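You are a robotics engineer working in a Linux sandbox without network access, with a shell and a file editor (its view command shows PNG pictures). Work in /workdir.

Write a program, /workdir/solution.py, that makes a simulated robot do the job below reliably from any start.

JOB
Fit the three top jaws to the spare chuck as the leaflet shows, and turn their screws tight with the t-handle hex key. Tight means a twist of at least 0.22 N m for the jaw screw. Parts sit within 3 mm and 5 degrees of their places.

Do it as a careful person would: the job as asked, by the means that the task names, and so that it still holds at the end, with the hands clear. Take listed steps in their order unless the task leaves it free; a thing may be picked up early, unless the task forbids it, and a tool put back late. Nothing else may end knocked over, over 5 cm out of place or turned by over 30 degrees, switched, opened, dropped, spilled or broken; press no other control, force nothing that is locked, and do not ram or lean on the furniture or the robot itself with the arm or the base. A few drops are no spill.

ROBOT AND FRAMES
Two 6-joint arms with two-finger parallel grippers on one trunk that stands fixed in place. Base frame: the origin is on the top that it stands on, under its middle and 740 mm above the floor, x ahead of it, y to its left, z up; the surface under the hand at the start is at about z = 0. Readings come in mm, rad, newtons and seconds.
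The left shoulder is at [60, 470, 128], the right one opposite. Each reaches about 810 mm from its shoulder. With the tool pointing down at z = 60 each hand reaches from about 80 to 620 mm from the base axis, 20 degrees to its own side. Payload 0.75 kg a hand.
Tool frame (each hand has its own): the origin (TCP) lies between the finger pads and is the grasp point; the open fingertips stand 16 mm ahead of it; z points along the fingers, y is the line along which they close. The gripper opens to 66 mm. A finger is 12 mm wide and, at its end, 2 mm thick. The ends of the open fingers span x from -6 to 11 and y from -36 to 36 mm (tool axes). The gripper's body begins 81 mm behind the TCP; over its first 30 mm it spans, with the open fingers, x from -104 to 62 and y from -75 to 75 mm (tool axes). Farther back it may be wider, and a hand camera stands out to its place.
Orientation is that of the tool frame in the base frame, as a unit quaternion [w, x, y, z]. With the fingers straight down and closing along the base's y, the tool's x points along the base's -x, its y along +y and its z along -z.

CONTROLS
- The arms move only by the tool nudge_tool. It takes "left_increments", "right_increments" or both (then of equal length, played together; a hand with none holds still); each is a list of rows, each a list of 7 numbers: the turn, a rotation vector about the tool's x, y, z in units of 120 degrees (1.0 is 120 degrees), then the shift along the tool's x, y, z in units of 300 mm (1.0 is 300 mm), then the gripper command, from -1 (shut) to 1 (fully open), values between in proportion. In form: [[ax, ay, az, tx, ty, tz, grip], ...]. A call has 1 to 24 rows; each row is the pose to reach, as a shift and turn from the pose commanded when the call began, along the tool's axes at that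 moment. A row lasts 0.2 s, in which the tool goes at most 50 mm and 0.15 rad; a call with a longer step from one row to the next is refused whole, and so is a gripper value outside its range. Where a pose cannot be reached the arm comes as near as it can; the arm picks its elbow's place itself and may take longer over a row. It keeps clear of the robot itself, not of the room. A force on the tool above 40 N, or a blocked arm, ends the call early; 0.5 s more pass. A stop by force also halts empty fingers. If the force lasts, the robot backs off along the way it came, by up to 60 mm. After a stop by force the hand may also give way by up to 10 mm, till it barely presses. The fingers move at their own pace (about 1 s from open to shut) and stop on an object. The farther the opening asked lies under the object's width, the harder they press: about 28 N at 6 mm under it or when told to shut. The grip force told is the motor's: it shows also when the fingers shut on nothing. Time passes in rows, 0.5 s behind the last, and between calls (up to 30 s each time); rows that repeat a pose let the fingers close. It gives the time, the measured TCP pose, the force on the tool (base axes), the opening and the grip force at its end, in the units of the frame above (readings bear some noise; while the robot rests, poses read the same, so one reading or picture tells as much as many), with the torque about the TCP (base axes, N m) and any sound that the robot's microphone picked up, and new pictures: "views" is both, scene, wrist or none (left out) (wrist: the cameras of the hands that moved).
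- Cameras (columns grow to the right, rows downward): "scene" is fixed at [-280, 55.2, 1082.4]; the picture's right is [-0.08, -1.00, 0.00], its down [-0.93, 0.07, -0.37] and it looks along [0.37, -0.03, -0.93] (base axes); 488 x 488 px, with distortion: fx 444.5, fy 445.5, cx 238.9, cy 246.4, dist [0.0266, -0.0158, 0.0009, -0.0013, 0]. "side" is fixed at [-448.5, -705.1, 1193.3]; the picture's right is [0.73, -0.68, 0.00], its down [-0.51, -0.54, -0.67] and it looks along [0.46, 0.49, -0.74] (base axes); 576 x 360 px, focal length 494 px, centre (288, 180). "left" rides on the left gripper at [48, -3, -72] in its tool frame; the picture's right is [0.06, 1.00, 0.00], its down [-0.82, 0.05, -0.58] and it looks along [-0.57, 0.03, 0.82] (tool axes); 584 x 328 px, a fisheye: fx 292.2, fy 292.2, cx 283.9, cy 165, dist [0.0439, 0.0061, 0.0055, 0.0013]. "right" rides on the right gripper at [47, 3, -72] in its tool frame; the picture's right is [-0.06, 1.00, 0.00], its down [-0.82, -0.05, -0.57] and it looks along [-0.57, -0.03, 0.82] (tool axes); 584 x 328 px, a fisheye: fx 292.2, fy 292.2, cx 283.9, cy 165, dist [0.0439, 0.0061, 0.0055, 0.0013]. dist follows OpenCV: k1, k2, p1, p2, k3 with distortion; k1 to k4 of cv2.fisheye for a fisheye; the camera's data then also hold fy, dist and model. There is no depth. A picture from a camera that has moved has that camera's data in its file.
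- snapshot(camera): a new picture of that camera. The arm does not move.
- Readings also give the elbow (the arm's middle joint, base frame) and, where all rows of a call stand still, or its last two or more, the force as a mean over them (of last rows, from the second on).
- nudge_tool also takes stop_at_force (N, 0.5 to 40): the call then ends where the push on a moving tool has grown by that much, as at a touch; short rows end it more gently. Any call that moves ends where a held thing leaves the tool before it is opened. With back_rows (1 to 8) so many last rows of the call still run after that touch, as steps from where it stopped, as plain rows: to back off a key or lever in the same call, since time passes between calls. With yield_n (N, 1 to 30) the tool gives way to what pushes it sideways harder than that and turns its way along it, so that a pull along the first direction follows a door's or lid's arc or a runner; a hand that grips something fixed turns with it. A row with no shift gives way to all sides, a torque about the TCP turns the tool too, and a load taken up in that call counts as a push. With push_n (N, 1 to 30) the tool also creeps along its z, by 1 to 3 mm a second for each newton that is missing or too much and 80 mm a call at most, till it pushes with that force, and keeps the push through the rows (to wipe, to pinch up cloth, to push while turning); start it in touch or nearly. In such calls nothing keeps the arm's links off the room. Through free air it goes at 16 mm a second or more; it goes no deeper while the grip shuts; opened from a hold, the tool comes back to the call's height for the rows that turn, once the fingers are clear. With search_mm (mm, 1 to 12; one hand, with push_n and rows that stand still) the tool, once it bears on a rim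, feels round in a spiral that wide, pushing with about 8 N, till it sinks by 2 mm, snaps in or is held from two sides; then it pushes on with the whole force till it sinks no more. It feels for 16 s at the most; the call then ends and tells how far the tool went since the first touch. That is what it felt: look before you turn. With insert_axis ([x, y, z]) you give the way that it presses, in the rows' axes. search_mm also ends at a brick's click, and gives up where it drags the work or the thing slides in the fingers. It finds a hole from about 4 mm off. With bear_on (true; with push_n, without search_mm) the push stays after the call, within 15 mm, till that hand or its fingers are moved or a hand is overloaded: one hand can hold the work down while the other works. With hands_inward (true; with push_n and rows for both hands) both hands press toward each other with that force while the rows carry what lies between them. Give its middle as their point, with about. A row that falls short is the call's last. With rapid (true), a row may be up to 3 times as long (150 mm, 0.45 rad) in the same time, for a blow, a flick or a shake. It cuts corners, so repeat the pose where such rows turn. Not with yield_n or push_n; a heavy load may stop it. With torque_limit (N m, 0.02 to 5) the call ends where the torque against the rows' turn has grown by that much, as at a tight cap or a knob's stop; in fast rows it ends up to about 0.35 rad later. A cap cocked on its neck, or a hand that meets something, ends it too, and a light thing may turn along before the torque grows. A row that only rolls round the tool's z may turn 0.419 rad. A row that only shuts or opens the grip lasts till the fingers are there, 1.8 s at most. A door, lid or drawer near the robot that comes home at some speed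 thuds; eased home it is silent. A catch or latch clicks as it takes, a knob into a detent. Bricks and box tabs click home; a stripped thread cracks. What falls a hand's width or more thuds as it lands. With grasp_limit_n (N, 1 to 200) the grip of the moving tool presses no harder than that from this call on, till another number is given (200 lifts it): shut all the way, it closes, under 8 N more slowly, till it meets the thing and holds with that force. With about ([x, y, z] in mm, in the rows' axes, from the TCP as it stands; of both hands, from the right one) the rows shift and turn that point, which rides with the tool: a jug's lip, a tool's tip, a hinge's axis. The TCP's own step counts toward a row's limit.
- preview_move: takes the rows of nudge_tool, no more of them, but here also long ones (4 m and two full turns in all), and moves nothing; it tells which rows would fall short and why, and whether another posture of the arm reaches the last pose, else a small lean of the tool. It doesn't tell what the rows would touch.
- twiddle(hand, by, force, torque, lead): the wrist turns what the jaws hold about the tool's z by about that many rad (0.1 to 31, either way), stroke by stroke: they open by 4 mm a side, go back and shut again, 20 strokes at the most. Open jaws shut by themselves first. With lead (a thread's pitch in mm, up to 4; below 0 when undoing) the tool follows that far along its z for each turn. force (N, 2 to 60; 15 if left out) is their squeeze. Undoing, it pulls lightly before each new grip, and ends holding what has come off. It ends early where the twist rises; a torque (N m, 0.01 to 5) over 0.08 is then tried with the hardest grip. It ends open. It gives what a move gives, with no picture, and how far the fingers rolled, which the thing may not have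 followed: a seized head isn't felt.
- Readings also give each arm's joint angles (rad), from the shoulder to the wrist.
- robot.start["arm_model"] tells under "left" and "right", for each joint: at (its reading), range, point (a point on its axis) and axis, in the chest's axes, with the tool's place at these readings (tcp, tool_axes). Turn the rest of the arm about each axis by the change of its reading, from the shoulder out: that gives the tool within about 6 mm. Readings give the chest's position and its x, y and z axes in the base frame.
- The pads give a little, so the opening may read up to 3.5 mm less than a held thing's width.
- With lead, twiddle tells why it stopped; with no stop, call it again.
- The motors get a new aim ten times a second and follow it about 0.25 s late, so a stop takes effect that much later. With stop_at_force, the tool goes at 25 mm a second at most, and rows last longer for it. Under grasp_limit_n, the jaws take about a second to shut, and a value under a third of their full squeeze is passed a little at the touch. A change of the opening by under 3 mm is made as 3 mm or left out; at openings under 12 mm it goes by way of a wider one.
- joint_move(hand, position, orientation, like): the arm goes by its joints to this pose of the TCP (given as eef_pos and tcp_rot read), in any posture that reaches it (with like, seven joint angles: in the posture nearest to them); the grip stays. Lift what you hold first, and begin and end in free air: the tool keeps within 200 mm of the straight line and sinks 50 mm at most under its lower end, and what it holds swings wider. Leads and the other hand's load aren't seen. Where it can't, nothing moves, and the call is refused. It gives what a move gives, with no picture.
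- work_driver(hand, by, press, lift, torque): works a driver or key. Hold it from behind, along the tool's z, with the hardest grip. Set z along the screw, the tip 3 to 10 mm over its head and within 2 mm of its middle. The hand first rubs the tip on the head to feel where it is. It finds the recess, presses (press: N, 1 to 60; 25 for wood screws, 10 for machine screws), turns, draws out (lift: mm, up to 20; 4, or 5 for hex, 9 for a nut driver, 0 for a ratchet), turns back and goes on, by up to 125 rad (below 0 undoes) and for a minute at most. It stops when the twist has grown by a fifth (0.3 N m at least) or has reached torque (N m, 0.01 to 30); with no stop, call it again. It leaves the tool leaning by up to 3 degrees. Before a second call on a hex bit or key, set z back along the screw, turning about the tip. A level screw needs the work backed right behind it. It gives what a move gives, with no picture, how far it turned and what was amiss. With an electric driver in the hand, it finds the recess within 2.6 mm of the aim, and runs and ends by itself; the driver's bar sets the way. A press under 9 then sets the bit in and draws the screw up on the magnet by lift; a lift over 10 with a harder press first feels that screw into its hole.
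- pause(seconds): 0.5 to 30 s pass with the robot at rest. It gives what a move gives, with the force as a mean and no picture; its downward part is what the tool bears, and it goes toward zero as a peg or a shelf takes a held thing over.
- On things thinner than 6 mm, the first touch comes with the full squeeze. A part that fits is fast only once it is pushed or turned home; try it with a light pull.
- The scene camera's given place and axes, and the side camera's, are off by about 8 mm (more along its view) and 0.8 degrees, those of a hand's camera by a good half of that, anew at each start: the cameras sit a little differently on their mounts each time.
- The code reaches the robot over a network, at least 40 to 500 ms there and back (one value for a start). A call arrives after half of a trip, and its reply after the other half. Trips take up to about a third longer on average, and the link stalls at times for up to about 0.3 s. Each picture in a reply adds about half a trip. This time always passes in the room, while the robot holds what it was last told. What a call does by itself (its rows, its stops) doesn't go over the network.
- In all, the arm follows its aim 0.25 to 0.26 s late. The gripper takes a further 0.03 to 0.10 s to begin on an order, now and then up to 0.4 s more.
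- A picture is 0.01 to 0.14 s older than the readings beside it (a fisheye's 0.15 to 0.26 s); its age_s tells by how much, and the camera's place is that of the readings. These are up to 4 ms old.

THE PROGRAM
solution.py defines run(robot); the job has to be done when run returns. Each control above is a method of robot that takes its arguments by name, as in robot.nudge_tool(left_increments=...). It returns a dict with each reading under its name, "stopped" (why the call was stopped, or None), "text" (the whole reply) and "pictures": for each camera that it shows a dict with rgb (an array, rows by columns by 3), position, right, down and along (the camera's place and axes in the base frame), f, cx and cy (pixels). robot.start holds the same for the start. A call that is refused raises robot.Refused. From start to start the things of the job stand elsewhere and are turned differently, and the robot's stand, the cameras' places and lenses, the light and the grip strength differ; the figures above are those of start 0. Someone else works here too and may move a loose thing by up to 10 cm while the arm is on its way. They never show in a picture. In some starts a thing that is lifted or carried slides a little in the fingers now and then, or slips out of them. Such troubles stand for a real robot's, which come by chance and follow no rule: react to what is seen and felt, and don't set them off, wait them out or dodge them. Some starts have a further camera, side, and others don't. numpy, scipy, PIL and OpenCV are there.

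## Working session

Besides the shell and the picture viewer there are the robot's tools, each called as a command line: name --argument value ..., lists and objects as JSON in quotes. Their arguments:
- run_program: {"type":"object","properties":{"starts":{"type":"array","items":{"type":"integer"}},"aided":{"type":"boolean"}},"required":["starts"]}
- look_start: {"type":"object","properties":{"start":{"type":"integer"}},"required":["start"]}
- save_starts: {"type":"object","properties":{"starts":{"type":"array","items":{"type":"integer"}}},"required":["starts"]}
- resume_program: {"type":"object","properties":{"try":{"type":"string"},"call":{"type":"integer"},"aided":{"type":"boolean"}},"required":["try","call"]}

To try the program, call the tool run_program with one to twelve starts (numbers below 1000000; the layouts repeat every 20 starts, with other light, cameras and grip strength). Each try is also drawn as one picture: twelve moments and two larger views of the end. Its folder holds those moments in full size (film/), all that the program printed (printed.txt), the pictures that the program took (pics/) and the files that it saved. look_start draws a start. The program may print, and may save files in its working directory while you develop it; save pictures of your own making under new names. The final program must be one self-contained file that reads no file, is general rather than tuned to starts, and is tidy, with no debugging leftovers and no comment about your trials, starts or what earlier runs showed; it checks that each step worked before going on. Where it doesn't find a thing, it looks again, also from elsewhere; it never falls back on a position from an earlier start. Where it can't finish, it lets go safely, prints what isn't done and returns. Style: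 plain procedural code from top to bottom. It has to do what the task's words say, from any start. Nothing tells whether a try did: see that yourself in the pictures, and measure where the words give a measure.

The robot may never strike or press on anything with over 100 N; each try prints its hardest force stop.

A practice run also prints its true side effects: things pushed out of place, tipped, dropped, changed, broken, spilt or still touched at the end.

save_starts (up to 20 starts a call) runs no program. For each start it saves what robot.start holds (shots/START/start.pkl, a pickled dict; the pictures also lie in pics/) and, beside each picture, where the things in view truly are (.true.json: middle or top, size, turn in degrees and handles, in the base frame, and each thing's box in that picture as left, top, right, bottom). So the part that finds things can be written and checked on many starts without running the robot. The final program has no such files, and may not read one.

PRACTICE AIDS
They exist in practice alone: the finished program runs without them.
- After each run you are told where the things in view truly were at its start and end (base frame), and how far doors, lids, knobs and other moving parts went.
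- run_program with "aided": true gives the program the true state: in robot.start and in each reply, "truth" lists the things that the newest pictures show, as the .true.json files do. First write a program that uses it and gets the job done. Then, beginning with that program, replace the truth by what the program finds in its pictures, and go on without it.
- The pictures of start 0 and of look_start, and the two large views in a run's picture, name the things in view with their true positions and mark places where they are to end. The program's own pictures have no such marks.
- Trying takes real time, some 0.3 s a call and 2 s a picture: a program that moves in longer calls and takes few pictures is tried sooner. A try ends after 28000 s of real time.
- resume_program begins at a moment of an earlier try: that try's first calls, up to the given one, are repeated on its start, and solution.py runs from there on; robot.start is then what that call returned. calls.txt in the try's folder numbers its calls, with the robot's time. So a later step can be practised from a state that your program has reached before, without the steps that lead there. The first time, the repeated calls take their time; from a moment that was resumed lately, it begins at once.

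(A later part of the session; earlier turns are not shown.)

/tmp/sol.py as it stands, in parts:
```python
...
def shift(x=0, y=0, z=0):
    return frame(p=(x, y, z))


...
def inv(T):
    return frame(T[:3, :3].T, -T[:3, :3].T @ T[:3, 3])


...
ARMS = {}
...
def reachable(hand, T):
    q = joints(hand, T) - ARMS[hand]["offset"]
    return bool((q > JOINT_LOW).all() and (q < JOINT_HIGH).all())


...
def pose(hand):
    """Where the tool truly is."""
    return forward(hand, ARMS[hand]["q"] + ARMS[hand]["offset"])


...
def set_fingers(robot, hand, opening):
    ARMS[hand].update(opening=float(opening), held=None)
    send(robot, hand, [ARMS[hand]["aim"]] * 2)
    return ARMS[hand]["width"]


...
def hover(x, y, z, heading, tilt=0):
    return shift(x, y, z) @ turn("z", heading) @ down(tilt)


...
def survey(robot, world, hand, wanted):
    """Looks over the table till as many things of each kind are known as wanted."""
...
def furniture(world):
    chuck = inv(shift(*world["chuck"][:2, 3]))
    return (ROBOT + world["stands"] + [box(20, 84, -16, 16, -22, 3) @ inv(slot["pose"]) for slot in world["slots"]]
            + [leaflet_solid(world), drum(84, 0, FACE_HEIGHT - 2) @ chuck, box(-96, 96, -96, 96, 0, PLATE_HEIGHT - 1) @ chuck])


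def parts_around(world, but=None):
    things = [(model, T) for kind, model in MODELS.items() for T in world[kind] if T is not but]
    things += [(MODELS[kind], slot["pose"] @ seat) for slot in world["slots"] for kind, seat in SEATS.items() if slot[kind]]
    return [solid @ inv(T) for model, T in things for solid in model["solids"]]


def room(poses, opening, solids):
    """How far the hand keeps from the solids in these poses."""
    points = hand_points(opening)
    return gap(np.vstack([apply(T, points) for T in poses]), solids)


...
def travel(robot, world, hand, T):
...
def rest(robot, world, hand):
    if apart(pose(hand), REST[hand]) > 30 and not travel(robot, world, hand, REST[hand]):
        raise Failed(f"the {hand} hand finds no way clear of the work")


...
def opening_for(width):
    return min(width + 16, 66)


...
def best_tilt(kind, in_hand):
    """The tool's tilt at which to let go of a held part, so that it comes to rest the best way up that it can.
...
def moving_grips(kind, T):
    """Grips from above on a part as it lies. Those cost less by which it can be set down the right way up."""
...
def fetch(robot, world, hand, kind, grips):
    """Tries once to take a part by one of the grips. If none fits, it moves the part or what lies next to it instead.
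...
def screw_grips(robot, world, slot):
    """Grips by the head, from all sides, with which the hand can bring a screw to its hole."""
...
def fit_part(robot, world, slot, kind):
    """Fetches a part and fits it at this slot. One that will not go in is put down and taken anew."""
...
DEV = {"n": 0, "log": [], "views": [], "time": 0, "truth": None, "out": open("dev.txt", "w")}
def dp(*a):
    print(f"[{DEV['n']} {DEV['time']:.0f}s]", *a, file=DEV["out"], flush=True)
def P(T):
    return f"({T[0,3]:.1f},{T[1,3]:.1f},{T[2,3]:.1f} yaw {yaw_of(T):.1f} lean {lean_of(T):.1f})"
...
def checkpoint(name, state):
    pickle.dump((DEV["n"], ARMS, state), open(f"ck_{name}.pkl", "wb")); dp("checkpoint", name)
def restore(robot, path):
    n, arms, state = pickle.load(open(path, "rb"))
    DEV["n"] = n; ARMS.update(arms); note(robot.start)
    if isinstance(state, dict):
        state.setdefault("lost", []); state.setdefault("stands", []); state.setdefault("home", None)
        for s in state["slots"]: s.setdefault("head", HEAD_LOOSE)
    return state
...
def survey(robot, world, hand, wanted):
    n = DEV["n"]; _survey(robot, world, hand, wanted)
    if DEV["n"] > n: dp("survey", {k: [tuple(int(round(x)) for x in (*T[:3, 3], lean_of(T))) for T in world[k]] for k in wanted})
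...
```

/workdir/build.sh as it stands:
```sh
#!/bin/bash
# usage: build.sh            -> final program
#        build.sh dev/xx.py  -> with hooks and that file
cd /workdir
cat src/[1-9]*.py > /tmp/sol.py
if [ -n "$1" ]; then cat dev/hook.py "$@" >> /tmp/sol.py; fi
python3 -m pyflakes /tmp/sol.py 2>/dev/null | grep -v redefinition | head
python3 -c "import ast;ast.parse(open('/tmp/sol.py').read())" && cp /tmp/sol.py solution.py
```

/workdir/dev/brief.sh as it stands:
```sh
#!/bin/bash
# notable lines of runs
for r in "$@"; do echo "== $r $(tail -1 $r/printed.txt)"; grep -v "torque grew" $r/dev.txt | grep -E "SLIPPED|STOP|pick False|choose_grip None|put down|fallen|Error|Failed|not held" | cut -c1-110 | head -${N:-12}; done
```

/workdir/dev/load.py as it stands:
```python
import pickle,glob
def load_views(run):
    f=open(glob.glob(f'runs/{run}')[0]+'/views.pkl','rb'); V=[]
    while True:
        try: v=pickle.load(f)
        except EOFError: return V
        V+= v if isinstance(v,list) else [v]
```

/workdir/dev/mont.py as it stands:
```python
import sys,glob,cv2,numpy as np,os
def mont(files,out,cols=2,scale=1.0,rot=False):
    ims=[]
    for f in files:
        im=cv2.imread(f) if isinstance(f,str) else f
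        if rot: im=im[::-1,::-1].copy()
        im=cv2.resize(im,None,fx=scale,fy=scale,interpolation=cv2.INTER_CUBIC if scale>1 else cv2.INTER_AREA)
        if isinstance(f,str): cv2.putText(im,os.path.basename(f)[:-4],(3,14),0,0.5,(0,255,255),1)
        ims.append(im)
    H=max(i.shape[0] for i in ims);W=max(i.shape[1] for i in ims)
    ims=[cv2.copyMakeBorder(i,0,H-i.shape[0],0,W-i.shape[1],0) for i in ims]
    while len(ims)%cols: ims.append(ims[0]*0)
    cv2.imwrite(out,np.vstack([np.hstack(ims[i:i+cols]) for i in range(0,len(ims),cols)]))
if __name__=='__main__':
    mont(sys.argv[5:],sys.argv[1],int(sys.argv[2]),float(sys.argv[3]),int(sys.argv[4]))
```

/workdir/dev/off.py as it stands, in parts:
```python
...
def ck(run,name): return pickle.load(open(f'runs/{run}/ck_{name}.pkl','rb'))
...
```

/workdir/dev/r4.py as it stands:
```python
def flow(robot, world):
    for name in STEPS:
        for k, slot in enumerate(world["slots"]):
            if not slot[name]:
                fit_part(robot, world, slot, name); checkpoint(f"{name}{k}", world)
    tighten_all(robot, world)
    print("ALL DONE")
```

```bash
cd /workdir; python3 dev/keystat.py runs/044_*; N=12 dev/brief.sh runs/044_*; grep -h stands runs/044_*/dev.txt; sed -n '/checkpoint screw2/,$p' runs/044_start102/dev.txt | grep -v "  tip \|miss" | cut -c1-170 | head -150
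```

```text
044_start102 [5, 5, 6, 3]  x -0.9..1.2 z 50.9..56.0
044_start91 [4, 4, 4]  x -1.1..1.3 z 50.0..52.9
0 0.7 14 0.86
0.7 1.2 16 0.62
1.2 1.7 1 0.0
1.7 2.2 0 
2.2 2.8 0 
2.8 3.5 0 
3.5 9 0 
drift mean [-0.02  0.09 -3.54] sd [0.51 0.85 1.26]
quarter of drop Counter({0: 12, 9: 9, 1: 5, 2: 3, 3: 2})
== runs/044_start102 calls 1265 time 1731 cpu 54
[182 258s] choose_grip None
[208 300s] put down (300.1,390.1,0.2 yaw -149.9 lean 0.8) -12 0.0
== runs/044_start91 calls 996 time 1317 cpu 50
[230 303s] pick False
[525 654s] stands 0.82 (-0.1,-0.2,1.3 yaw -0.0 lean 0.4)
[572 701s] stands 0.78 (0.4,-0.3,1.8 yaw 0.0 lean 0.7)
[623 764s] stands 0.82 (-0.1,0.0,1.5 yaw -0.0 lean 0.3)
[504 604s] stands 0.78 (-0.3,-0.1,2.3 yaw -0.0 lean 0.6)
[550 649s] stands 0.68 (0.0,-0.2,2.6 yaw 0.0 lean 0.3)
[597 694s] stands 0.69 (0.1,0.4,4.0 yaw -0.0 lean 0.7)
[623 764s] checkpoint screw2
[629 772s] key 0.92 (178.9,-148.2,8.8 yaw 89.2 lean 0.7)
[632 775s] key 0.92 (179.1,-148.3,9.0 yaw 89.2 lean 0.7)
[639 785s] key held 9.5 (-0.2,-0.3,53.2 yaw -179.9 lean 179.8)
[648 802s] arc 60 120
[660 817s] sighted [-0.1  0.4  1.7  0.2  1.4  0.2] rest [-0.  -0.   0.1  0.2  0.  -0.  -0.  -0.1] load [-0.3  0.5 54.9]
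[663 821s] over (-0.1,0.2,35.4 yaw -125.1 lean 0.0)
[664 822s] down (0.0,-0.8,30.6 yaw -124.7 lean 0.5) 32.0
[665 826s]     [-0.7 -0.6] [ 0.8  0.  32. ] [0.6, 2.6, 1.1] -0.01 9.5 0.6
[666 829s]     [0.8 0.8] [ 0.2 -0.8 33.3] [-0.5, -7.5, -2.5] 0.0 9.5 0.4
[667 832s]     [ 0.9 -0.7] [ 1.1  0.1 34.5] [0.1, -1.8, 0.3] 0.02 9.4 0.6
[681 850s] sighted [-0.2 -0.2  0.  -0.3  0.1  0. ] rest [-0.2 -0.2  0.1  0.8  0.1 -0.3  0.1 -0.3] load [-0.5  0.4 54.9]
[685 855s] over (1.2,-0.2,34.0 yaw -124.9 lean 0.5)
[686 856s] down (0.6,-0.8,30.3 yaw -124.8 lean 0.5) 32.0
[687 860s]     [-0.  -0.3] [ 0.2 -0.2 25.7] [0.6, 1.5, 1.4] 0.04 9.4 0.5
[688 863s]     [ 0.7 -0.5] [ 0.8  0.4 25.3] [1.8, 5.3, 7.5] 0.02 9.4 0.8
[689 866s]     [ 0.9 -0.8] [ 1.8  0.8 24.9] [2.1, 1.8, 6.1] 0.02 9.4 1.2
[690 869s]     [ 1.  -0.7] [ 2.2 -0.1 24.7] [1.7, 2.0, 10.8] 0.04 9.4 1.3
[704 890s] sighted [ 0.4 -1.1 -1.2 -0.1 -0.5 -0.1] rest [-0.   0.1  0.1  0.1 -0.1 -0.1 -0.  -0.1] load [-0.1 -0.7 53.7]
[708 894s] over (0.2,1.5,38.1 yaw -125.0 lean 0.5)
[709 896s] down (-0.3,0.2,30.1 yaw -125.0 lean 0.1) 30.8
[710 900s]     [0.5 0.6] [ 0.2 -0.6 28.3] [0.3, 0.4, -2.2] 0.04 9.4 0.5
[711 903s]     [-0.1 -1.7] [ 0.4 -0.6 25.1] [-0.4, -3.1, -3.5] 0.04 9.4 0.6
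[712 905s]     [-0.5 -1.1] [ 0.5 -0.4 24.8] [-1.7, -4.9, -2.6] 0.02 9.4 1.1
[713 908s]     [ 0.1 -0.7] [ 1.   0.1 24.2] [0.7, -0.2, 7.1] 0.03 9.4 1.4
[727 929s] sighted [ 0.7 -0.8  2.3 -0.2  1.5  0.2] rest [ 0.4 -0.6 -0.5 -0.9 -0.1  0.2 -0.2  1.4] load [ 0.7 -1.5 56. ]
[728 930s] over (-0.1,0.4,33.1 yaw -125.0 lean 0.2)
[729 932s] down (0.4,-0.6,26.5 yaw -125.1 lean 0.3) 29.6
[730 936s]     [ 2.4 -0.9] [ 1.4 -0.3 25.4] [0.8, 2.8, -1.3] 0.05 9.4 0.5
[731 938s]     [-0.1 -1.9] [ 1.5 -2.2 23.7] [-1.2, -5.9, -3.1] -0.03 9.4 0.7
[732 941s]     [-0.1 -1.9] [ 1.  -1.7 20.5] [0.9, 1.9, 10.3] 0.02 9.4 1.3
[733 944s]     [ 0.9 -1.3] [ 0.6 -1.7 21.7] [0.4, -5.2, 1.8] 0.07 9.4 1.1
[747 966s] sighted [ 0.5  0.7 -2.3  0.3 -1.4 -0.2] rest [-0.   0.1  0.  -0.  -0.1 -0.1  0.  -0.1] load [ 1.2 -0.8 53.7]
[751 970s] over (-0.0,-0.8,33.2 yaw -124.9 lean 0.7)
[752 972s] down (0.3,0.8,28.5 yaw -125.1 lean 1.1) 28.400000000000002
[753 976s]     [ 1.7 -0.3] [ 0.6 -0.2 23. ] [-0.7, 0.9, -2.1] 0.02 9.2 0.8
[754 979s]     [-1.1 -1.3] [ 1.1 -1.  22.7] [-2.1, -5.1, -7.7] 0.14 9.2 1.3
[755 982s]   STOP nudge_tool stopped in row 9 (right hand): the torque grew by the amount asked; the commanded pose is now the measured one
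[755 982s]     [-0.1 -0.8] [ 0.4 -0.4 22.4] [0.1, -1.2, 0.1] 0.0 9.4 1.7
[768 993s] twists [0.05, 0.35, 0.35, 0.37, 0.4, 0.44, 0.46, 0.44, 0.45, 0.48, 0.46, 0.46, 0.49] 9.4
[776 1001s] socket [ 0.7 -0.6 21.1] [ 0.3  0.2 -1.2]
[776 1001s] checkpoint tight776
[785 1015s] key 0.85 (195.9,42.1,100.8 yaw 8.3 lean 0.3)
[794 1028s] key 0.9 (196.8,41.8,101.7 yaw 8.5 lean 0.8)
[797 1030s] key 0.92 (196.6,41.7,101.9 yaw 8.5 lean 0.6)
[801 1038s] key held 9.0 (-0.2,-0.0,52.5 yaw -179.9 lean 180.0)
[812 1052s] arc 45 105
[824 1068s] sighted [ 0.2 -0.  -1.3 -0.4 -0.2 -0.1] rest [-0.   0.   0.   0.  -0.  -0.1 -0.   0. ] load [ 0.1 -0.  51.3]
[825 1069s] over (0.1,-0.6,35.1 yaw 74.9 lean 0.1)
[826 1070s] down (-0.1,-0.6,31.8 yaw 75.1 lean 0.4) 32.0
[827 1074s]     [-0.2 -0.5] [-0.  -0.4 31.6] [0.6, -4.2, 4.2] 0.03 8.8 0.5
[828 1077s]     [ 0.1 -0.3] [ 0.1 -0.2 31.4] [1.1, -4.0, 3.2] 0.0 8.8 0.4
[829 1080s]     [ 0.2 -0.3] [-0.1 -1.  31.2] [-0.4, -1.3, 6.4] 0.01 8.8 0.7
[843 1099s] sighted [ 0.2  0.1  0.3  0.1 -0.1  0. ] rest [-0.1  0.   0.1  0.2 -0.  -0.1 -0.  -0.1] load [ 0.3  0.1 51.5]
[847 1103s] over (-0.1,-0.3,34.5 yaw 75.1 lean 0.2)
[848 1105s] down (0.4,-0.9,32.7 yaw 75.2 lean 0.5) 32.0
[849 1108s]     [ 0.4 -0.6] [-0.  -0.8 27.5] [0.5, -1.1, 1.4] 0.01 8.8 0.6
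[850 1111s]     [ 0.4 -0.5] [-0.1 -0.5 26.9] [-0.4, -1.9, 3.2] 0.04 8.8 0.5
[851 1114s]     [ 0.1 -0.3] [-0.  -0.8 26.4] [0.2, -1.7, 3.9] -0.03 8.8 0.6
[852 1117s]     [-0.1 -0.2] [-0.3 -1.2 25.7] [0.7, -1.6, 4.8] 0.03 8.8 0.6
[866 1138s] sighted [-0.3 -0.2 -0.1 -0.  -0.5 -0. ] rest [-0.  -0.  -0.  -0.  -0.  -0.1 -0.   0.1] load [-0.  -0.1 51.4]
[868 1141s] over (-0.4,-0.2,33.4 yaw 75.3 lean 0.0)
[869 1142s] down (-0.1,-0.2,29.7 yaw 75.1 lean 0.1) 30.8
[870 1146s]     [-0.2 -0.3] [-0.2 -0.5 25.8] [0.3, -1.4, 3.3] 0.0 8.8 0.0
[871 1149s]     [-0.2 -0.4] [-0.4 -0.6 25.3] [0.4, -1.4, 4.5] 0.01 8.8 0.1
[872 1152s]     [-0.3 -0.5] [-0.3 -0.  24.9] [-0.4, -1.3, 4.1] 0.03 8.8 0.1
[873 1154s]     [-0.3 -0.1] [-0.1  0.  24.1] [-0.8, -1.7, 4.2] 0.03 8.8 0.0
[887 1175s] sighted [0.1 0.3 0.1 0.2 0.1 0. ] rest [ 0.  -0.1 -0.1  0.   0.  -0.   0.   0.1] load [ 0.1  0.2 51.5]
[891 1180s] over (0.3,-0.7,32.6 yaw 75.2 lean 0.1)
[892 1182s] down (-0.1,0.7,29.2 yaw 75.3 lean 0.4) 29.6
[893 1185s]     [0.  0.9] [-0.2 -0.1 28.2] [0.8, -3.4, 6.0] 0.0 8.8 1.0
[894 1188s]     [ 0.  -0.1] [-0.5 -0.5 27.9] [0.3, -3.6, 9.1] 0.04 8.8 1.4
[895 1191s]     [-0.5 -0.7] [-0.8 -0.6 28. ] [0.7, -3.0, 1.7] 0.01 8.8 1.4
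[909 1210s] sighted [-0.1 -0.4 -0.   0.1 -0.3  0. ] rest [-0.   0.1  0.1  0.  -0.  -0.   0.  -0.1] load [-0.  -0.2 51.5]
[913 1215s] over (-0.0,-0.4,32.3 yaw 75.2 lean 0.2)
[914 1216s] down (0.2,-0.6,28.2 yaw 75.2 lean 0.0) 29.6
[915 1220s]     [-0.  -0.7] [-0.3 -0.1 27.9] [0.3, 0.3, 0.9] 0.04 8.8 0.1
[916 1223s]     [-0.5  0.1] [-0.2 -0.3 25. ] [-0.3, -1.3, 4.1] 0.02 8.8 0.1
[917 1225s]   STOP nudge_tool stopped in row 7 (left hand): the torque grew by the amount asked; the commanded pose is now the measured one
[917 1225s]     [-0.1 -0.3] [-0.3 -0.2 24.8] [0.2, -0.5, -0.2] -0.03 8.8 0.1
[928 1234s] twists [0.01, 0.29, 0.33, 0.31, 0.35, 0.38, 0.43, 0.41, 0.45, 0.5, 0.49] 8.8
[935 1241s] socket [-0.6 -0.3 23. ] [-0.2 -0.2 -1.6]
[935 1241s] checkpoint tight935
[948 1260s] arc 60 120
[960 1275s] sighted [ 0.2  0.1 -0.3 -0.8 -0.3 -0. ] rest [-0.   0.2  0.1 -0.  -0.  -0.1 -0.  -0. ] load [ 0.2 -0.1 51.2]
[962 1277s] over (-0.1,-0.5,34.5 yaw 93.8 lean 0.3)
[963 1279s] down (0.2,0.1,31.3 yaw 93.7 lean 0.2) 32.0
[964 1283s]     [-0.2  0.1] [-0.5  0.2 27.8] [1.3, -1.1, 4.0] 0.0 8.8 0.3
[965 1285s]     [-0.5  0.2] [-0.6  0.4 27. ] [0.6, -0.1, 3.5] 0.02 8.8 0.2
[966 1288s]     [-0.5  0.1] [-0.   0.6 26.5] [-0.4, 0.9, 4.6] 0.07 8.8 0.3
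[967 1291s]     [-0.3  0.2] [ 0.2  0.2 26. ] [1.0, 1.2, 4.5] 0.02 8.8 0.2
[981 1312s] sighted [-0.4  0.3  0.4 -0.4 -0.2  0. ] rest [-0.1  0.1  0.1  0.2 -0.  -0.1 -0.  -0.1] load [-0.1  0.1 51.6]
[983 1315s] over (0.1,-0.6,34.1 yaw 93.8 lean 0.1)
[984 1316s] down (0.4,-0.9,31.1 yaw 93.7 lean 0.2) 30.8
[985 1320s]     [ 0.6 -0.9] [-0.2  1.3 29.7] [-1.4, 2.0, -0.7] -0.02 8.8 0.5
[986 1323s]     [-0.1  1.1] [ 0.2  1.  29.4] [-1.1, 2.7, 2.1] 0.07 8.8 0.4
[987 1326s]     [-0.   0.9] [ 0.4  0.6 29.2] [-0.6, 2.2, 3.6] 0.06 8.8 0.3
[1001 1345s] sighted [ 0.3 -0.1 -0.4  0.1  0.3 -0. ] rest [-0.  -0.1 -0.   0.1  0.  -0.2 -0.   0.1] load [ 0.1  0.  51.1]
[1004 1348s] over (0.5,-0.4,34.4 yaw 93.6 lean 0.3)
[1005 1350s] down (-1.2,-0.1,31.0 yaw 94.0 lean 0.2) 31.12696553896913
[1006 1354s]     [-1.3  0. ] [-2.8  0.8 30.8] [-1.7, 0.1, 6.6] 0.03 8.8 0.5
[1007 1356s]     [-2.7  1. ] [-1.7  0.5 30.9] [-2.2, 2.3, 1.0] 0.02 8.8 0.5
[1008 1359s]     [-1.5  0.5] [-0.4  0.7 29.3] [-1.5, 2.8, -0.7] 0.04 8.8 0.7
[1022 1378s] sighted [-0.4 -0.1 -0.1  0.1  0.2 -0. ] rest [-0.   0.   0.   0.  -0.   0.  -0.  -0.1] load [-0.3 -0.1 51. ]
[1025 1382s] over (-0.2,0.1,33.9 yaw 93.7 lean 0.1)
[1026 1383s] down (-0.2,0.6,30.8 yaw 93.7 lean 0.3) 31.12696553896913
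[1027 1387s]     [0.  0.3] [ 0.7  0.4 29. ] [-0.4, 1.5, 5.8] 0.0 8.8 0.1
[1028 1390s]     [0.4 0.1] [ 0.5  0.2 28.7] [0.6, 1.3, 4.9] 0.04 8.8 0.1
[1029 1392s]     [0.1 0.4] [ 0.1  0.3 28.5] [1.0, 0.6, 7.1] 0.04 8.8 0.1
[1030 1395s]     [0.3 0.4] [ 0.3  0.9 28.4] [1.4, 0.0, 6.1] 0.05 8.8 0.1
[1044 1416s] sighted [ 0.6 -0.2  0.2  0.  -0.7  0. ] rest [-0.   0.2  0.1 -0.1 -0.1 -0.1  0.   0. ] load [ 0.3 -0.3 51.2]
[1048 1420s] over (0.9,0.0,32.5 yaw 93.7 lean 0.2)
[1049 1422s] down (0.1,0.2,29.5 yaw 93.7 lean 0.2) 29.92696553896913
[1050 1426s]     [-0.4  0.1] [-0.5  0.1 26.2] [0.7, 0.5, 4.9] 0.02 8.8 0.4
[1051 1428s]     [-0.5  0.7] [-0.5  0.7 25.5] [-0.1, 1.6, 5.0] 0.03 8.8 0.4
[1052 1431s]     [-0.4  0.8] [-0.1  1.1 25. ] [-0.3, 2.5, 3.3] 0.05 8.8 0.3
[1053 1434s]     [-0.2  0.9] [ 0.5  0.7 24.7] [-0.4, 2.0, 5.1] 0.01 8.8 0.4
[1067 1455s] sighted [-0.2  0.5  0.  -0.5  0.1 -0. ] rest [-0.1  0.1  0.1  0.1 -0.  -0.2 -0.  -0. ] load [ 0.1  0.2 51.2]
[1069 1458s] over (0.2,0.3,31.7 yaw 93.7 lean 0.2)
[1070 1459s] down (0.7,-0.2,27.2 yaw 93.7 lean 0.1) 28.726965538969132
[1071 1461s]   STOP nudge_tool stopped in row 7 (left hand): the torque grew by the amount asked; the commanded pose is now the measured one
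[1071 1461s]     [0.7 0.1] [ 0.5  0.3 25.1] [0.0, -1.0, 0.4] 0.02 8.8 0.1
[1077 1466s] twists [0.0, 0.3, 0.4, 0.46, 0.49, 0.57] 8.8
[1084 1473s] socket [ 0.6  0.9 24. ] [ 0.2  0.5 -0.8]
[1084 1473s] checkpoint tight1084
[1097 1493s] arc 60 120
[1109 1508s] sighted [-0.4  0.1 -0.3  0.1  0.4 -0. ] rest [ 0.  -0.1 -0.1 -0.1  0.   0.1 -0.  -0. ] load [-0.3  0.3 50.9]
[1113 1513s] over (0.6,0.2,30.5 yaw 87.5 lean 0.2)
[1114 1514s] down (0.4,-0.6,28.0 yaw 87.4 lean 0.1) 28.0
[1115 1516s]   STOP nudge_tool stopped in row 7 (left hand): the torque grew by the amount asked; the commanded pose is now the measured one
[1115 1516s]     [ 0.8 -0.6] [ 0.7 -0.6 27.2] [0.0, 2.1, -1.7] 0.02 8.8 0.4
[1120 1520s] twists [0.01, -0.01, 0.29, 0.52, 0.58] 8.8
[1127 1528s] socket [ 1.  -1.3 30. ] [ 0.4 -0.7  2.8]
[1141 1550s] sighted [ 0.8 -0.4  0.7  0.4 -0.6  0.1] rest [-0.  -0.1  0.   0.   0.   0.4  0.1 -0.4] load [ 0.5 -0.1 51.6]
[1145 1554s] over (0.1,1.1,30.8 yaw 87.5 lean 0.1)
[1146 1556s] down (-1.1,0.0,28.5 yaw 87.5 lean 0.5) 28.0
[1147 1560s]     [-1.7  0.3] [-3.4  0.2 28.6] [-1.2, 0.5, 6.4] 0.03 8.8 0.2
[1148 1562s]     [-3.3  0.9] [-1.1  0.8 28.4] [-1.1, 2.0, -0.4] -0.03 8.8 0.2
[1149 1565s]     [-0.5  0.8] [-0.  -0.6 27.3] [-1.7, 3.1, 5.6] 0.05 8.8 0.6
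[1163 1584s] sighted [-0.1  0.1 -0.3 -0.3  0.3 -0.1] rest [ 0.1 -0.4 -0.2 -0.2  0.2 -0.2  0.1  0.7] load [ 0.4  0.  51.4]
[1167 1589s] over (-0.6,0.4,31.0 yaw 87.5 lean 0.1)
[1168 1590s] down (0.1,-1.1,29.1 yaw 87.6 lean 0.6) 28.485723546946417
[1169 1593s]   STOP nudge_tool stopped in row 9 (left hand): the torque grew by the amount asked; the commanded pose is now the measured one
[1169 1593s]     [-0.3 -0.8] [ 0.4 -0.9 25.1] [0.1, 1.2, -0.9] 0.05 8.8 0.3
[1173 1596s] twists [0.0, 0.15, 0.54, 0.58] 8.8
[1181 1604s] socket [-0.3 -0.4 22.5] [-0.5  0.6 -2.7]
[1181 1604s] checkpoint tight1181
[1190 1619s] key 0.91 (196.5,40.1,102.2 yaw 56.4 lean 0.3)
[1200 1634s] key 0.88 (196.4,40.6,102.2 yaw 56.2 lean 0.4)
[1203 1637s] key 0.9 (196.5,40.7,102.0 yaw 56.0 lean 0.7)
```

```bash
cd /workdir && grep checkpoint runs/044_start91/dev.txt; wc -l runs/044_start91/calls.txt; grep -c preview runs/044_start91/calls.txt; awk '$2>=540 && $2<=560' runs/044_start91/calls.txt | head -30
```

```text
[50 83s] checkpoint cal
[147 202s] checkpoint nut0
[201 274s] checkpoint nut1
[291 384s] checkpoint nut2
[343 437s] checkpoint jaw0
[385 484s] checkpoint jaw1
[442 541s] checkpoint jaw2
[504 604s] checkpoint screw0
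[550 649s] checkpoint screw1
[597 694s] checkpoint screw2
[720 886s] checkpoint tight720
[830 1056s] checkpoint tight830
[940 1231s] checkpoint tight940
996 runs/044_start91/calls.txt
147
442 541.3 s nudge_tool
443 541.4 s preview_move
444 542.6 s nudge_tool
445 547.7 s nudge_tool
446 548.7 s nudge_tool
447 548.8 s preview_move
448 552.4 s nudge_tool
449 553.4 s nudge_tool
450 554.4 s pause
451 554.5 s snapshot
452 556.2 s nudge_tool
453 556.3 s preview_move
454 556.5 s preview_move
455 556.6 s preview_move
456 556.9 s preview_move
457 557.1 s preview_move
458 557.3 s preview_move
459 557.5 s preview_move
460 557.7 s preview_move
461 557.9 s preview_move
462 558.1 s preview_move
463 558.3 s preview_move
```

```bash
cd /workdir && cat > dev/r7.py <<'E'
def main(robot):
    world = restore(robot, "/workdir/runs/044_start91/ck_jaw2.pkl")
    rest(robot, world, "left")
    survey(robot, world, "right", {"screw": 3, "key": 1})
    for x, y, h in ((120, -200, 200), (260, -220, 250)):
        grips = screw_grips(robot, world, world["slots"][0]["pose"])
        assert fetch(robot, world, "right", "screw", grips)
        travel(robot, world, "right", hover(x, y, 75, h, 15))
        set_fingers(robot, "right", 40)
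        world["lost"].append(pose("right")[:2, 3]); dp("dropped", P(pose("right")))
    checkpoint("spilt", world)
    for slot in world["slots"]:
        fit_part(robot, world, slot, "screw"); checkpoint(f"s{DEV['n']}", world)
    rest(robot, world, "right")
    print("DONE")
E
./build.sh dev/r4.py dev/r7.py
```

```text
(no output)
```

resume_program --try "044_start91" --call 442

```text
start 91: the program ran to its end; ended at 1061 s after 533 calls; force stops 0; side effects: none; picture: runs/045_start91/film.png
truly, at the start (base frame, mm): t-nut middle [32.0, 86.0, 9.0], turned 23.0 degrees; top jaw middle [239.0, 88.0, 20.0], turned 7.0 degrees; t-nut middle [135.0, 244.0, 9.0], turned -15.0 degrees; top jaw middle [176.0, 154.0, 20.0], turned 26.0 degrees; t-nut middle [-5.0, 285.0, 9.0], turned -33.0 degrees; top jaw middle [139.0, 325.0, 20.0], turned -29.0 degrees; jaw screw middle [50.0, -245.0, 21.0], turned -90.0 degrees; jaw screw middle [50.0, -290.0, 21.0], turned -90.0 degrees; jaw screw middle [50.0, -335.0, 21.0], turned -90.0 degrees; leaflet middle [451.0, 41.0, 133.0], turned -102.0 degrees; t-handle hex key middle [180.0, -300.0, 57.0], turned -90.0 degrees
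truly, at the end (base frame, mm): t-nut middle [195.0, 10.0, 72.0], turned -120.0 degrees; top jaw middle [187.0, -96.0, 98.0], turned -60.0 degrees; t-nut middle [195.0, -109.0, 72.0], turned -60.0 degrees; top jaw middle [107.0, -51.0, 98.0], turned 180.0 degrees; t-nut middle [91.0, -50.0, 72.0], turned 0.0 degrees; top jaw middle [187.0, -4.0, 98.0], turned 60.0 degrees; jaw screw middle [118.0, -168.0, 7.0], turned 112.0 degrees; jaw screw middle [305.0, -222.0, 7.0], turned 35.0 degrees; jaw screw middle [91.0, -50.0, 95.0], turned -119.0 degrees; t-handle hex key middle [180.0, -300.0, 57.0], turned -90.0 degrees; leaflet middle [451.0, 41.0, 133.0], turned -102.0 degrees
tion.py", line 1541, in fit_part
    raise Failed(f"a {kind} could not be fitted")
<run_path>.Failed: a screw could not be fitted

calls 975 time 1059 cpu 65
```

```bash
cd /workdir; cut -c1-170 runs/045_start91/dev.txt | head -120
```

```text
[451 554s] survey {'screw': [(43, -337, 6, 0), (43, -292, 5, 0), (44, -247, 6, 0)], 'key': [(173, -303, 6, 0)]}
[464 556s] choose_grip ('(43.6,-246.5,5.6 yaw -150.0 lean 0.0)', 0, -150, 15.6)
[475 572s]   close (0.7,0.1,0.8 yaw -0.0 lean 0.0)
[481 578s]   slid [-0.7 -0.  -0. ] 3
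[481 578s] pick [(15.7, '(-3.2,-0.1,37.1 yaw -0.0 lean 177.2)')]
[486 586s] dropped (121.4,-199.7,75.7 yaw -160.2 lean 164.8)
[499 587s] choose_grip ('(43.3,-291.8,5.4 yaw -150.0 lean 0.0)', 0, -150, 15.6)
[511 604s]   close (0.1,-0.2,0.3 yaw -0.0 lean 0.0)
[515 609s]   slid [ 0.3 -0.  -0.6] 1
[515 609s] pick [(15.5, '(-4.0,-0.1,36.7 yaw 0.1 lean 178.6)')]
[520 619s] dropped (261.2,-219.8,75.4 yaw -110.0 lean 165.1)
[520 619s] checkpoint spilt
[526 625s]    fallen? screw 0.83 (289.2,-212.2,2.8 yaw -42.6 lean 81.0)
[548 654s]    fallen? screw 0.88 (127.2,-172.9,3.0 yaw 163.1 lean 81.0)
[548 654s] survey {'screw': [(43, -337, 6, 0), (289, -212, 3, 81), (127, -173, 3, 81)], 'key': [(173, -303, 6, 0)]}
[561 656s] choose_grip ('(43.4,-337.0,5.6 yaw -120.0 lean 0.0)', 20, -120, 15.6)
[572 670s]   close (-0.0,-0.4,1.2 yaw -0.0 lean 0.0)
[579 678s]   slid [-0.9 -0.1  0.4] 2
[579 678s] pick [(15.0, '(-7.1,-0.0,36.6 yaw 0.1 lean 158.0)')]
[580 678s] heading 210
[586 687s] jawed 0.79 (151.1,-52.4,78.9 yaw 179.4 lean 0.4)
[586 687s] screw (-7.3,0.0,36.0 yaw 0.1 lean 156.4) (-0.9,-2.2,45.5 yaw 0.1 lean 1.5)
[590 690s] jawed 0.8 (151.3,-52.4,78.7 yaw 179.4 lean 0.3)
[590 690s] screw (-7.5,0.0,36.0 yaw 0.1 lean 154.8) (-0.8,-0.9,30.9 yaw -0.1 lean 1.5)
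[593 696s] lower (-0.0,-0.1,15.4 yaw 0.0 lean 0.1) (-0.3,-0.6,-0.9 yaw -0.2 lean 0.2)
[597 700s] jawed 0.81 (151.3,-52.8,78.7 yaw 179.6 lean 0.4)
[597 700s] stands 0.86 (-0.3,0.2,16.2 yaw 0.0 lean 0.4)
[600 703s] jawed 0.81 (151.4,-53.1,79.0 yaw 179.7 lean 0.4)
[600 703s] stands 0.69 (-0.4,0.4,4.2 yaw 0.0 lean 1.0)
[600 703s] checkpoint s600
[610 704s] choose_grip None
[610 704s] choose_grip None
[610 704s] choose_grip None
[616 713s]    fallen? screw 0.84 (125.7,-172.8,2.6 yaw 164.8 lean 81.0)
[616 713s]    fallen? screw 0.7 (104.6,-167.4,29.9 yaw -47.5 lean 180.0)
[616 713s]    fallen? screw 0.92 (290.8,-214.3,1.7 yaw -43.1 lean 81.0)
[627 728s]    fallen? screw 0.81 (125.4,-172.2,2.0 yaw 162.0 lean 81.0)
[627 728s] survey {'screw': [(291, -214, 2, 81), (125, -172, 2, 81)], 'key': [(173, -303, 6, 0)]}
[637 730s] choose_grip None
[637 730s] choose_grip None
[637 730s] choose_grip None
[642 738s]    fallen? screw 0.92 (291.2,-214.5,1.4 yaw -42.9 lean 81.0)
[642 738s]    fallen? screw 0.86 (125.6,-173.6,2.1 yaw 163.1 lean 81.0)
[642 738s]    fallen? screw 0.65 (104.8,-167.7,29.9 yaw -5.7 lean 180.0)
[653 753s]    fallen? screw 0.85 (125.7,-170.8,1.8 yaw 165.5 lean 81.0)
[653 753s]    fallen? screw 0.55 (119.2,-168.7,29.9 yaw -11.7 lean 180.0)
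[653 753s] survey {'screw': [(291, -215, 1, 81), (126, -171, 2, 81)], 'key': [(173, -303, 6, 0)]}
[663 755s] choose_grip None
[663 755s] choose_grip None
[663 755s] choose_grip None
[668 764s]    fallen? screw 0.92 (290.4,-214.3,1.7 yaw -42.7 lean 81.0)
[668 764s]    fallen? screw 0.86 (125.8,-173.1,2.5 yaw 164.6 lean 81.0)
[668 764s]    fallen? screw 0.62 (104.5,-167.4,29.9 yaw -146.6 lean 180.0)
[679 778s]    fallen? screw 0.85 (124.8,-172.0,1.2 yaw 162.6 lean 81.0)
[679 778s] survey {'screw': [(290, -214, 2, 81), (125, -172, 1, 81)], 'key': [(173, -303, 6, 0)]}
[689 780s] choose_grip None
[689 780s] choose_grip None
[689 780s] choose_grip None
[694 789s]    fallen? screw 0.94 (291.0,-214.2,1.6 yaw -42.7 lean 81.0)
[694 789s]    fallen? screw 0.84 (125.7,-173.7,2.2 yaw 163.0 lean 81.0)
[694 789s]    fallen? screw 0.67 (104.3,-167.4,29.9 yaw 79.0 lean 180.0)
[705 804s]    fallen? screw 0.8 (125.7,-170.6,2.3 yaw 165.8 lean 81.0)
[705 804s] survey {'screw': [(291, -214, 2, 81), (126, -171, 2, 81)], 'key': [(173, -303, 6, 0)]}
[715 806s] choose_grip None
[715 806s] choose_grip None
[715 806s] choose_grip None
[720 814s]    fallen? screw 0.82 (126.0,-173.1,2.2 yaw 164.6 lean 81.0)
[720 814s]    fallen? screw 0.66 (104.4,-167.3,29.9 yaw -24.9 lean 180.0)
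[720 814s]    fallen? screw 0.92 (291.1,-214.6,1.8 yaw -42.7 lean 81.0)
[731 829s]    fallen? screw 0.87 (125.3,-170.5,1.6 yaw 166.1 lean 81.0)
[731 829s] survey {'screw': [(291, -215, 2, 81), (125, -171, 2, 81)], 'key': [(173, -303, 6, 0)]}
[741 831s] choose_grip None
[741 831s] choose_grip None
[741 831s] choose_grip None
[746 840s]    fallen? screw 0.92 (291.2,-214.1,1.9 yaw -42.6 lean 81.0)
[746 840s]    fallen? screw 0.83 (126.1,-172.6,2.5 yaw 164.7 lean 81.0)
[746 840s]    fallen? screw 0.64 (105.0,-167.0,29.9 yaw -6.7 lean 180.0)
[757 854s]    fallen? screw 0.92 (124.9,-171.2,1.1 yaw 165.3 lean 81.0)
[757 854s] survey {'screw': [(291, -214, 2, 81), (125, -171, 1, 81)], 'key': [(173, -303, 6, 0)]}
[767 857s] choose_grip None
[767 857s] choose_grip None
[767 857s] choose_grip None
[772 865s]    fallen? screw 0.93 (290.6,-214.5,1.6 yaw -42.7 lean 81.0)
[772 865s]    fallen? screw 0.82 (125.8,-172.9,2.6 yaw 164.7 lean 81.0)
[772 865s]    fallen? screw 0.69 (104.7,-167.0,30.0 yaw 56.1 lean 180.0)
[783 880s]    fallen? screw 0.72 (125.8,-170.7,2.4 yaw 165.4 lean 81.0)
[783 880s] survey {'screw': [(291, -214, 2, 81), (126, -171, 2, 81)], 'key': [(173, -303, 6, 0)]}
[793 882s] choose_grip None
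[793 882s] choose_grip None
[793 882s] choose_grip None
[798 891s]    fallen? screw 0.79 (126.0,-172.8,2.5 yaw 164.7 lean 81.0)
[798 891s]    fallen? screw 0.68 (104.6,-167.1,30.0 yaw -5.6 lean 180.0)
[798 891s]    fallen? screw 0.92 (291.1,-214.4,1.6 yaw -42.8 lean 81.0)
[809 906s]    fallen? screw 0.69 (126.4,-170.9,3.3 yaw 165.5 lean 81.0)
[809 906s]    fallen? screw 0.58 (118.6,-168.4,30.0 yaw -130.4 lean 180.0)
[809 906s] survey {'screw': [(291, -214, 2, 81), (126, -171, 3, 81)], 'key': [(173, -303, 6, 0)]}
[819 908s] choose_grip None
[819 908s] choose_grip None
[819 908s] choose_grip None
[824 916s]    fallen? screw 0.93 (291.3,-214.4,1.5 yaw -42.9 lean 81.0)
[824 916s]    fallen? screw 0.81 (126.1,-172.9,2.2 yaw 164.6 lean 81.0)
[824 916s]    fallen? screw 0.64 (105.1,-167.1,29.9 yaw 49.9 lean 180.0)
[835 931s]    fallen? screw 0.84 (125.4,-171.4,1.6 yaw 164.6 lean 81.0)
[835 931s] survey {'screw': [(291, -214, 1, 81), (125, -171, 2, 81)], 'key': [(173, -303, 6, 0)]}
[845 933s] choose_grip None
[845 933s] choose_grip None
[845 933s] choose_grip None
[850 941s]    fallen? screw 0.92 (291.2,-214.4,1.7 yaw -42.9 lean 81.0)
[850 941s]    fallen? screw 0.8 (126.0,-173.0,3.1 yaw 165.0 lean 81.0)
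[850 941s]    fallen? screw 0.62 (104.6,-167.4,30.0 yaw 45.3 lean 180.0)
[861 956s]    fallen? screw 0.91 (125.0,-170.8,1.3 yaw 165.1 lean 81.0)
[861 956s] survey {'screw': [(291, -214, 2, 81), (125, -171, 1, 81)], 'key': [(173, -303, 6, 0)]}
[871 958s] choose_grip None
[871 958s] choose_grip None
[871 958s] choose_grip None
[876 967s]    fallen? screw 0.93 (290.4,-214.2,1.2 yaw -42.7 lean 81.0)
[876 967s]    fallen? screw 0.8 (125.3,-172.8,2.7 yaw 164.8 lean 81.0)
[876 967s]    fallen? screw 0.73 (103.9,-167.1,30.0 yaw -141.7 lean 180.0)
[887 982s]    fallen? screw 0.86 (125.1,-170.9,1.4 yaw 165.8 lean 81.0)
[887 982s] survey {'screw': [(290, -214, 1, 81), (125, -171, 1, 81)], 'key': [(173, -303, 6, 0)]}
```

```bash
cd /workdir && cat > dev/t9.py <<'E'
exec(open('dev/off.py').read())
n,arms,world=ck('045_start91','s600'); ARMS.update(arms)
for T in world['screw']:
    print(P(T))
    for cost,flip,grip,width in moving_grips('screw',T):
        tool=T@grip; line_in=[tool@shift(z=-d) for d in (55,25,0)]
        print(round(cost,1),P(tool),reachable('right',tool),round(room(line_in,opening_for(width),furniture(world)+parts_around(world,but=T)),1),best_tilt('screw',inv(grip)))
E
python3 dev/t9.py
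```

```text
(289.2,-212.2,2.8 yaw -42.6 lean 81.0)
0.0 (304.9,-226.6,17.6 yaw -42.6 lean 180.0) True -24.8 (np.float64(0.0), 0, np.float64(81.0))
0.6 (306.6,-228.2,18.0 yaw -42.6 lean 168.0) True -22.9 (np.float64(0.0), 12, np.float64(81.0))
0.6 (303.3,-225.1,16.6 yaw -42.6 lean 168.0) True -26.5 (np.float64(0.0), -12, np.float64(81.0))
1.2 (308.5,-229.9,18.0 yaw -42.6 lean 155.0) True -19.9 (np.float64(0.9999999999999858), 26, np.float64(81.0))
1.2 (301.8,-223.7,15.1 yaw -42.6 lean 155.0) True -22.2 (np.float64(0.9999999999999858), -26, np.float64(81.0))
1.6 (309.5,-230.8,17.7 yaw -42.6 lean 148.0) True -15.2 (np.float64(0.0), 32, np.float64(81.0))
1.6 (301.1,-223.1,14.1 yaw -42.6 lean 148.0) True -15.1 (np.float64(0.0), -32, np.float64(81.0))
1.9 (310.3,-231.6,17.4 yaw -42.6 lean 142.0) True -11.2 (np.float64(1.4210854715202004e-14), 38, np.float64(81.0))
1.9 (300.5,-222.6,13.2 yaw -42.6 lean 142.0) True -16.9 (np.float64(0.0), -38, np.float64(81.0))
0.0 (309.9,-231.2,17.6 yaw 137.4 lean 180.0) True -26.0 (np.float64(0.0), 0, np.float64(81.0))
0.6 (308.2,-229.7,18.0 yaw 137.4 lean 168.0) True -24.6 (np.float64(0.0), 12, np.float64(81.0))
0.6 (311.5,-232.7,16.6 yaw 137.4 lean 168.0) True -25.6 (np.float64(0.0), -12, np.float64(81.0))
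1.2 (306.3,-227.9,18.0 yaw 137.4 lean 155.0) True -26.3 (np.float64(0.9999999999999858), 26, np.float64(81.0))
1.2 (313.0,-234.1,15.1 yaw 137.4 lean 155.0) True -17.0 (np.float64(0.9999999999999858), -26, np.float64(81.0))
1.6 (305.3,-227.0,17.7 yaw 137.4 lean 148.0) True -18.6 (np.float64(0.0), 32, np.float64(81.0))
1.6 (313.7,-234.7,14.1 yaw 137.4 lean 148.0) True -12.4 (np.float64(0.0), -32, np.float64(81.0))
1.9 (304.5,-226.2,17.4 yaw 137.4 lean 142.0) True -12.5 (np.float64(0.0), 38, np.float64(81.0))
1.9 (314.3,-235.2,13.2 yaw 137.4 lean 142.0) True -8.7 (np.float64(0.0), -38, np.float64(81.0))
(127.2,-172.9,3.0 yaw 163.1 lean 81.0)
0.0 (106.8,-166.7,17.7 yaw 163.1 lean 180.0) True -2.4 (np.float64(0.0), 0, np.float64(81.0))
0.6 (104.6,-166.1,18.2 yaw 163.1 lean 168.0) True -2.5 (np.float64(0.0), 12, np.float64(81.0))
0.6 (108.9,-167.4,16.8 yaw 163.1 lean 168.0) True -5.5 (np.float64(0.0), -12, np.float64(81.0))
1.2 (102.1,-165.3,18.2 yaw 163.1 lean 155.0) True -2.3 (np.float64(0.9999999999999858), 26, np.float64(81.0))
1.2 (110.9,-168.0,15.3 yaw 163.1 lean 155.0) True -11.9 (np.float64(1.0), -26, np.float64(81.0))
1.6 (100.8,-164.9,17.9 yaw 163.1 lean 148.0) True -2.1 (np.float64(0.0), 32, np.float64(81.0))
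1.6 (111.8,-168.3,14.3 yaw 163.1 lean 148.0) True -11.6 (np.float64(0.0), -32, np.float64(81.0))
1.9 (99.8,-164.6,17.5 yaw 163.1 lean 142.0) True -2.9 (np.float64(1.4210854715202004e-14), 38, np.float64(81.0))
1.9 (112.5,-168.5,13.4 yaw 163.1 lean 142.0) True -10.9 (np.float64(0.0), -38, np.float64(81.0))
0.0 (100.3,-164.8,17.7 yaw -16.9 lean 180.0) True -2.3 (np.float64(0.0), 0, np.float64(81.0))
0.6 (102.5,-165.4,18.2 yaw -16.9 lean 168.0) True -2.5 (np.float64(0.0), 12, np.float64(81.0))
0.6 (98.2,-164.1,16.8 yaw -16.9 lean 168.0) True -2.4 (np.float64(0.0), -12, np.float64(81.0))
1.2 (105.0,-166.2,18.2 yaw -16.9 lean 155.0) True -12.7 (np.float64(1.0), 24, np.float64(81.0))
1.2 (96.2,-163.5,15.3 yaw -16.9 lean 155.0) True -2.4 (np.float64(0.9999999999999858), -26, np.float64(81.0))
1.6 (106.3,-166.6,17.9 yaw -16.9 lean 148.0) True -11.0 (np.float64(0.0), 32, np.float64(81.0))
1.6 (95.3,-163.3,14.3 yaw -16.9 lean 148.0) True -2.8 (np.float64(0.0), -32, np.float64(81.0))
1.9 (107.4,-166.9,17.5 yaw -16.9 lean 142.0) True -12.7 (np.float64(0.0), 38, np.float64(81.0))
1.9 (94.6,-163.1,13.4 yaw -16.9 lean 142.0) True -4.0 (np.float64(0.0), -38, np.float64(81.0))
```

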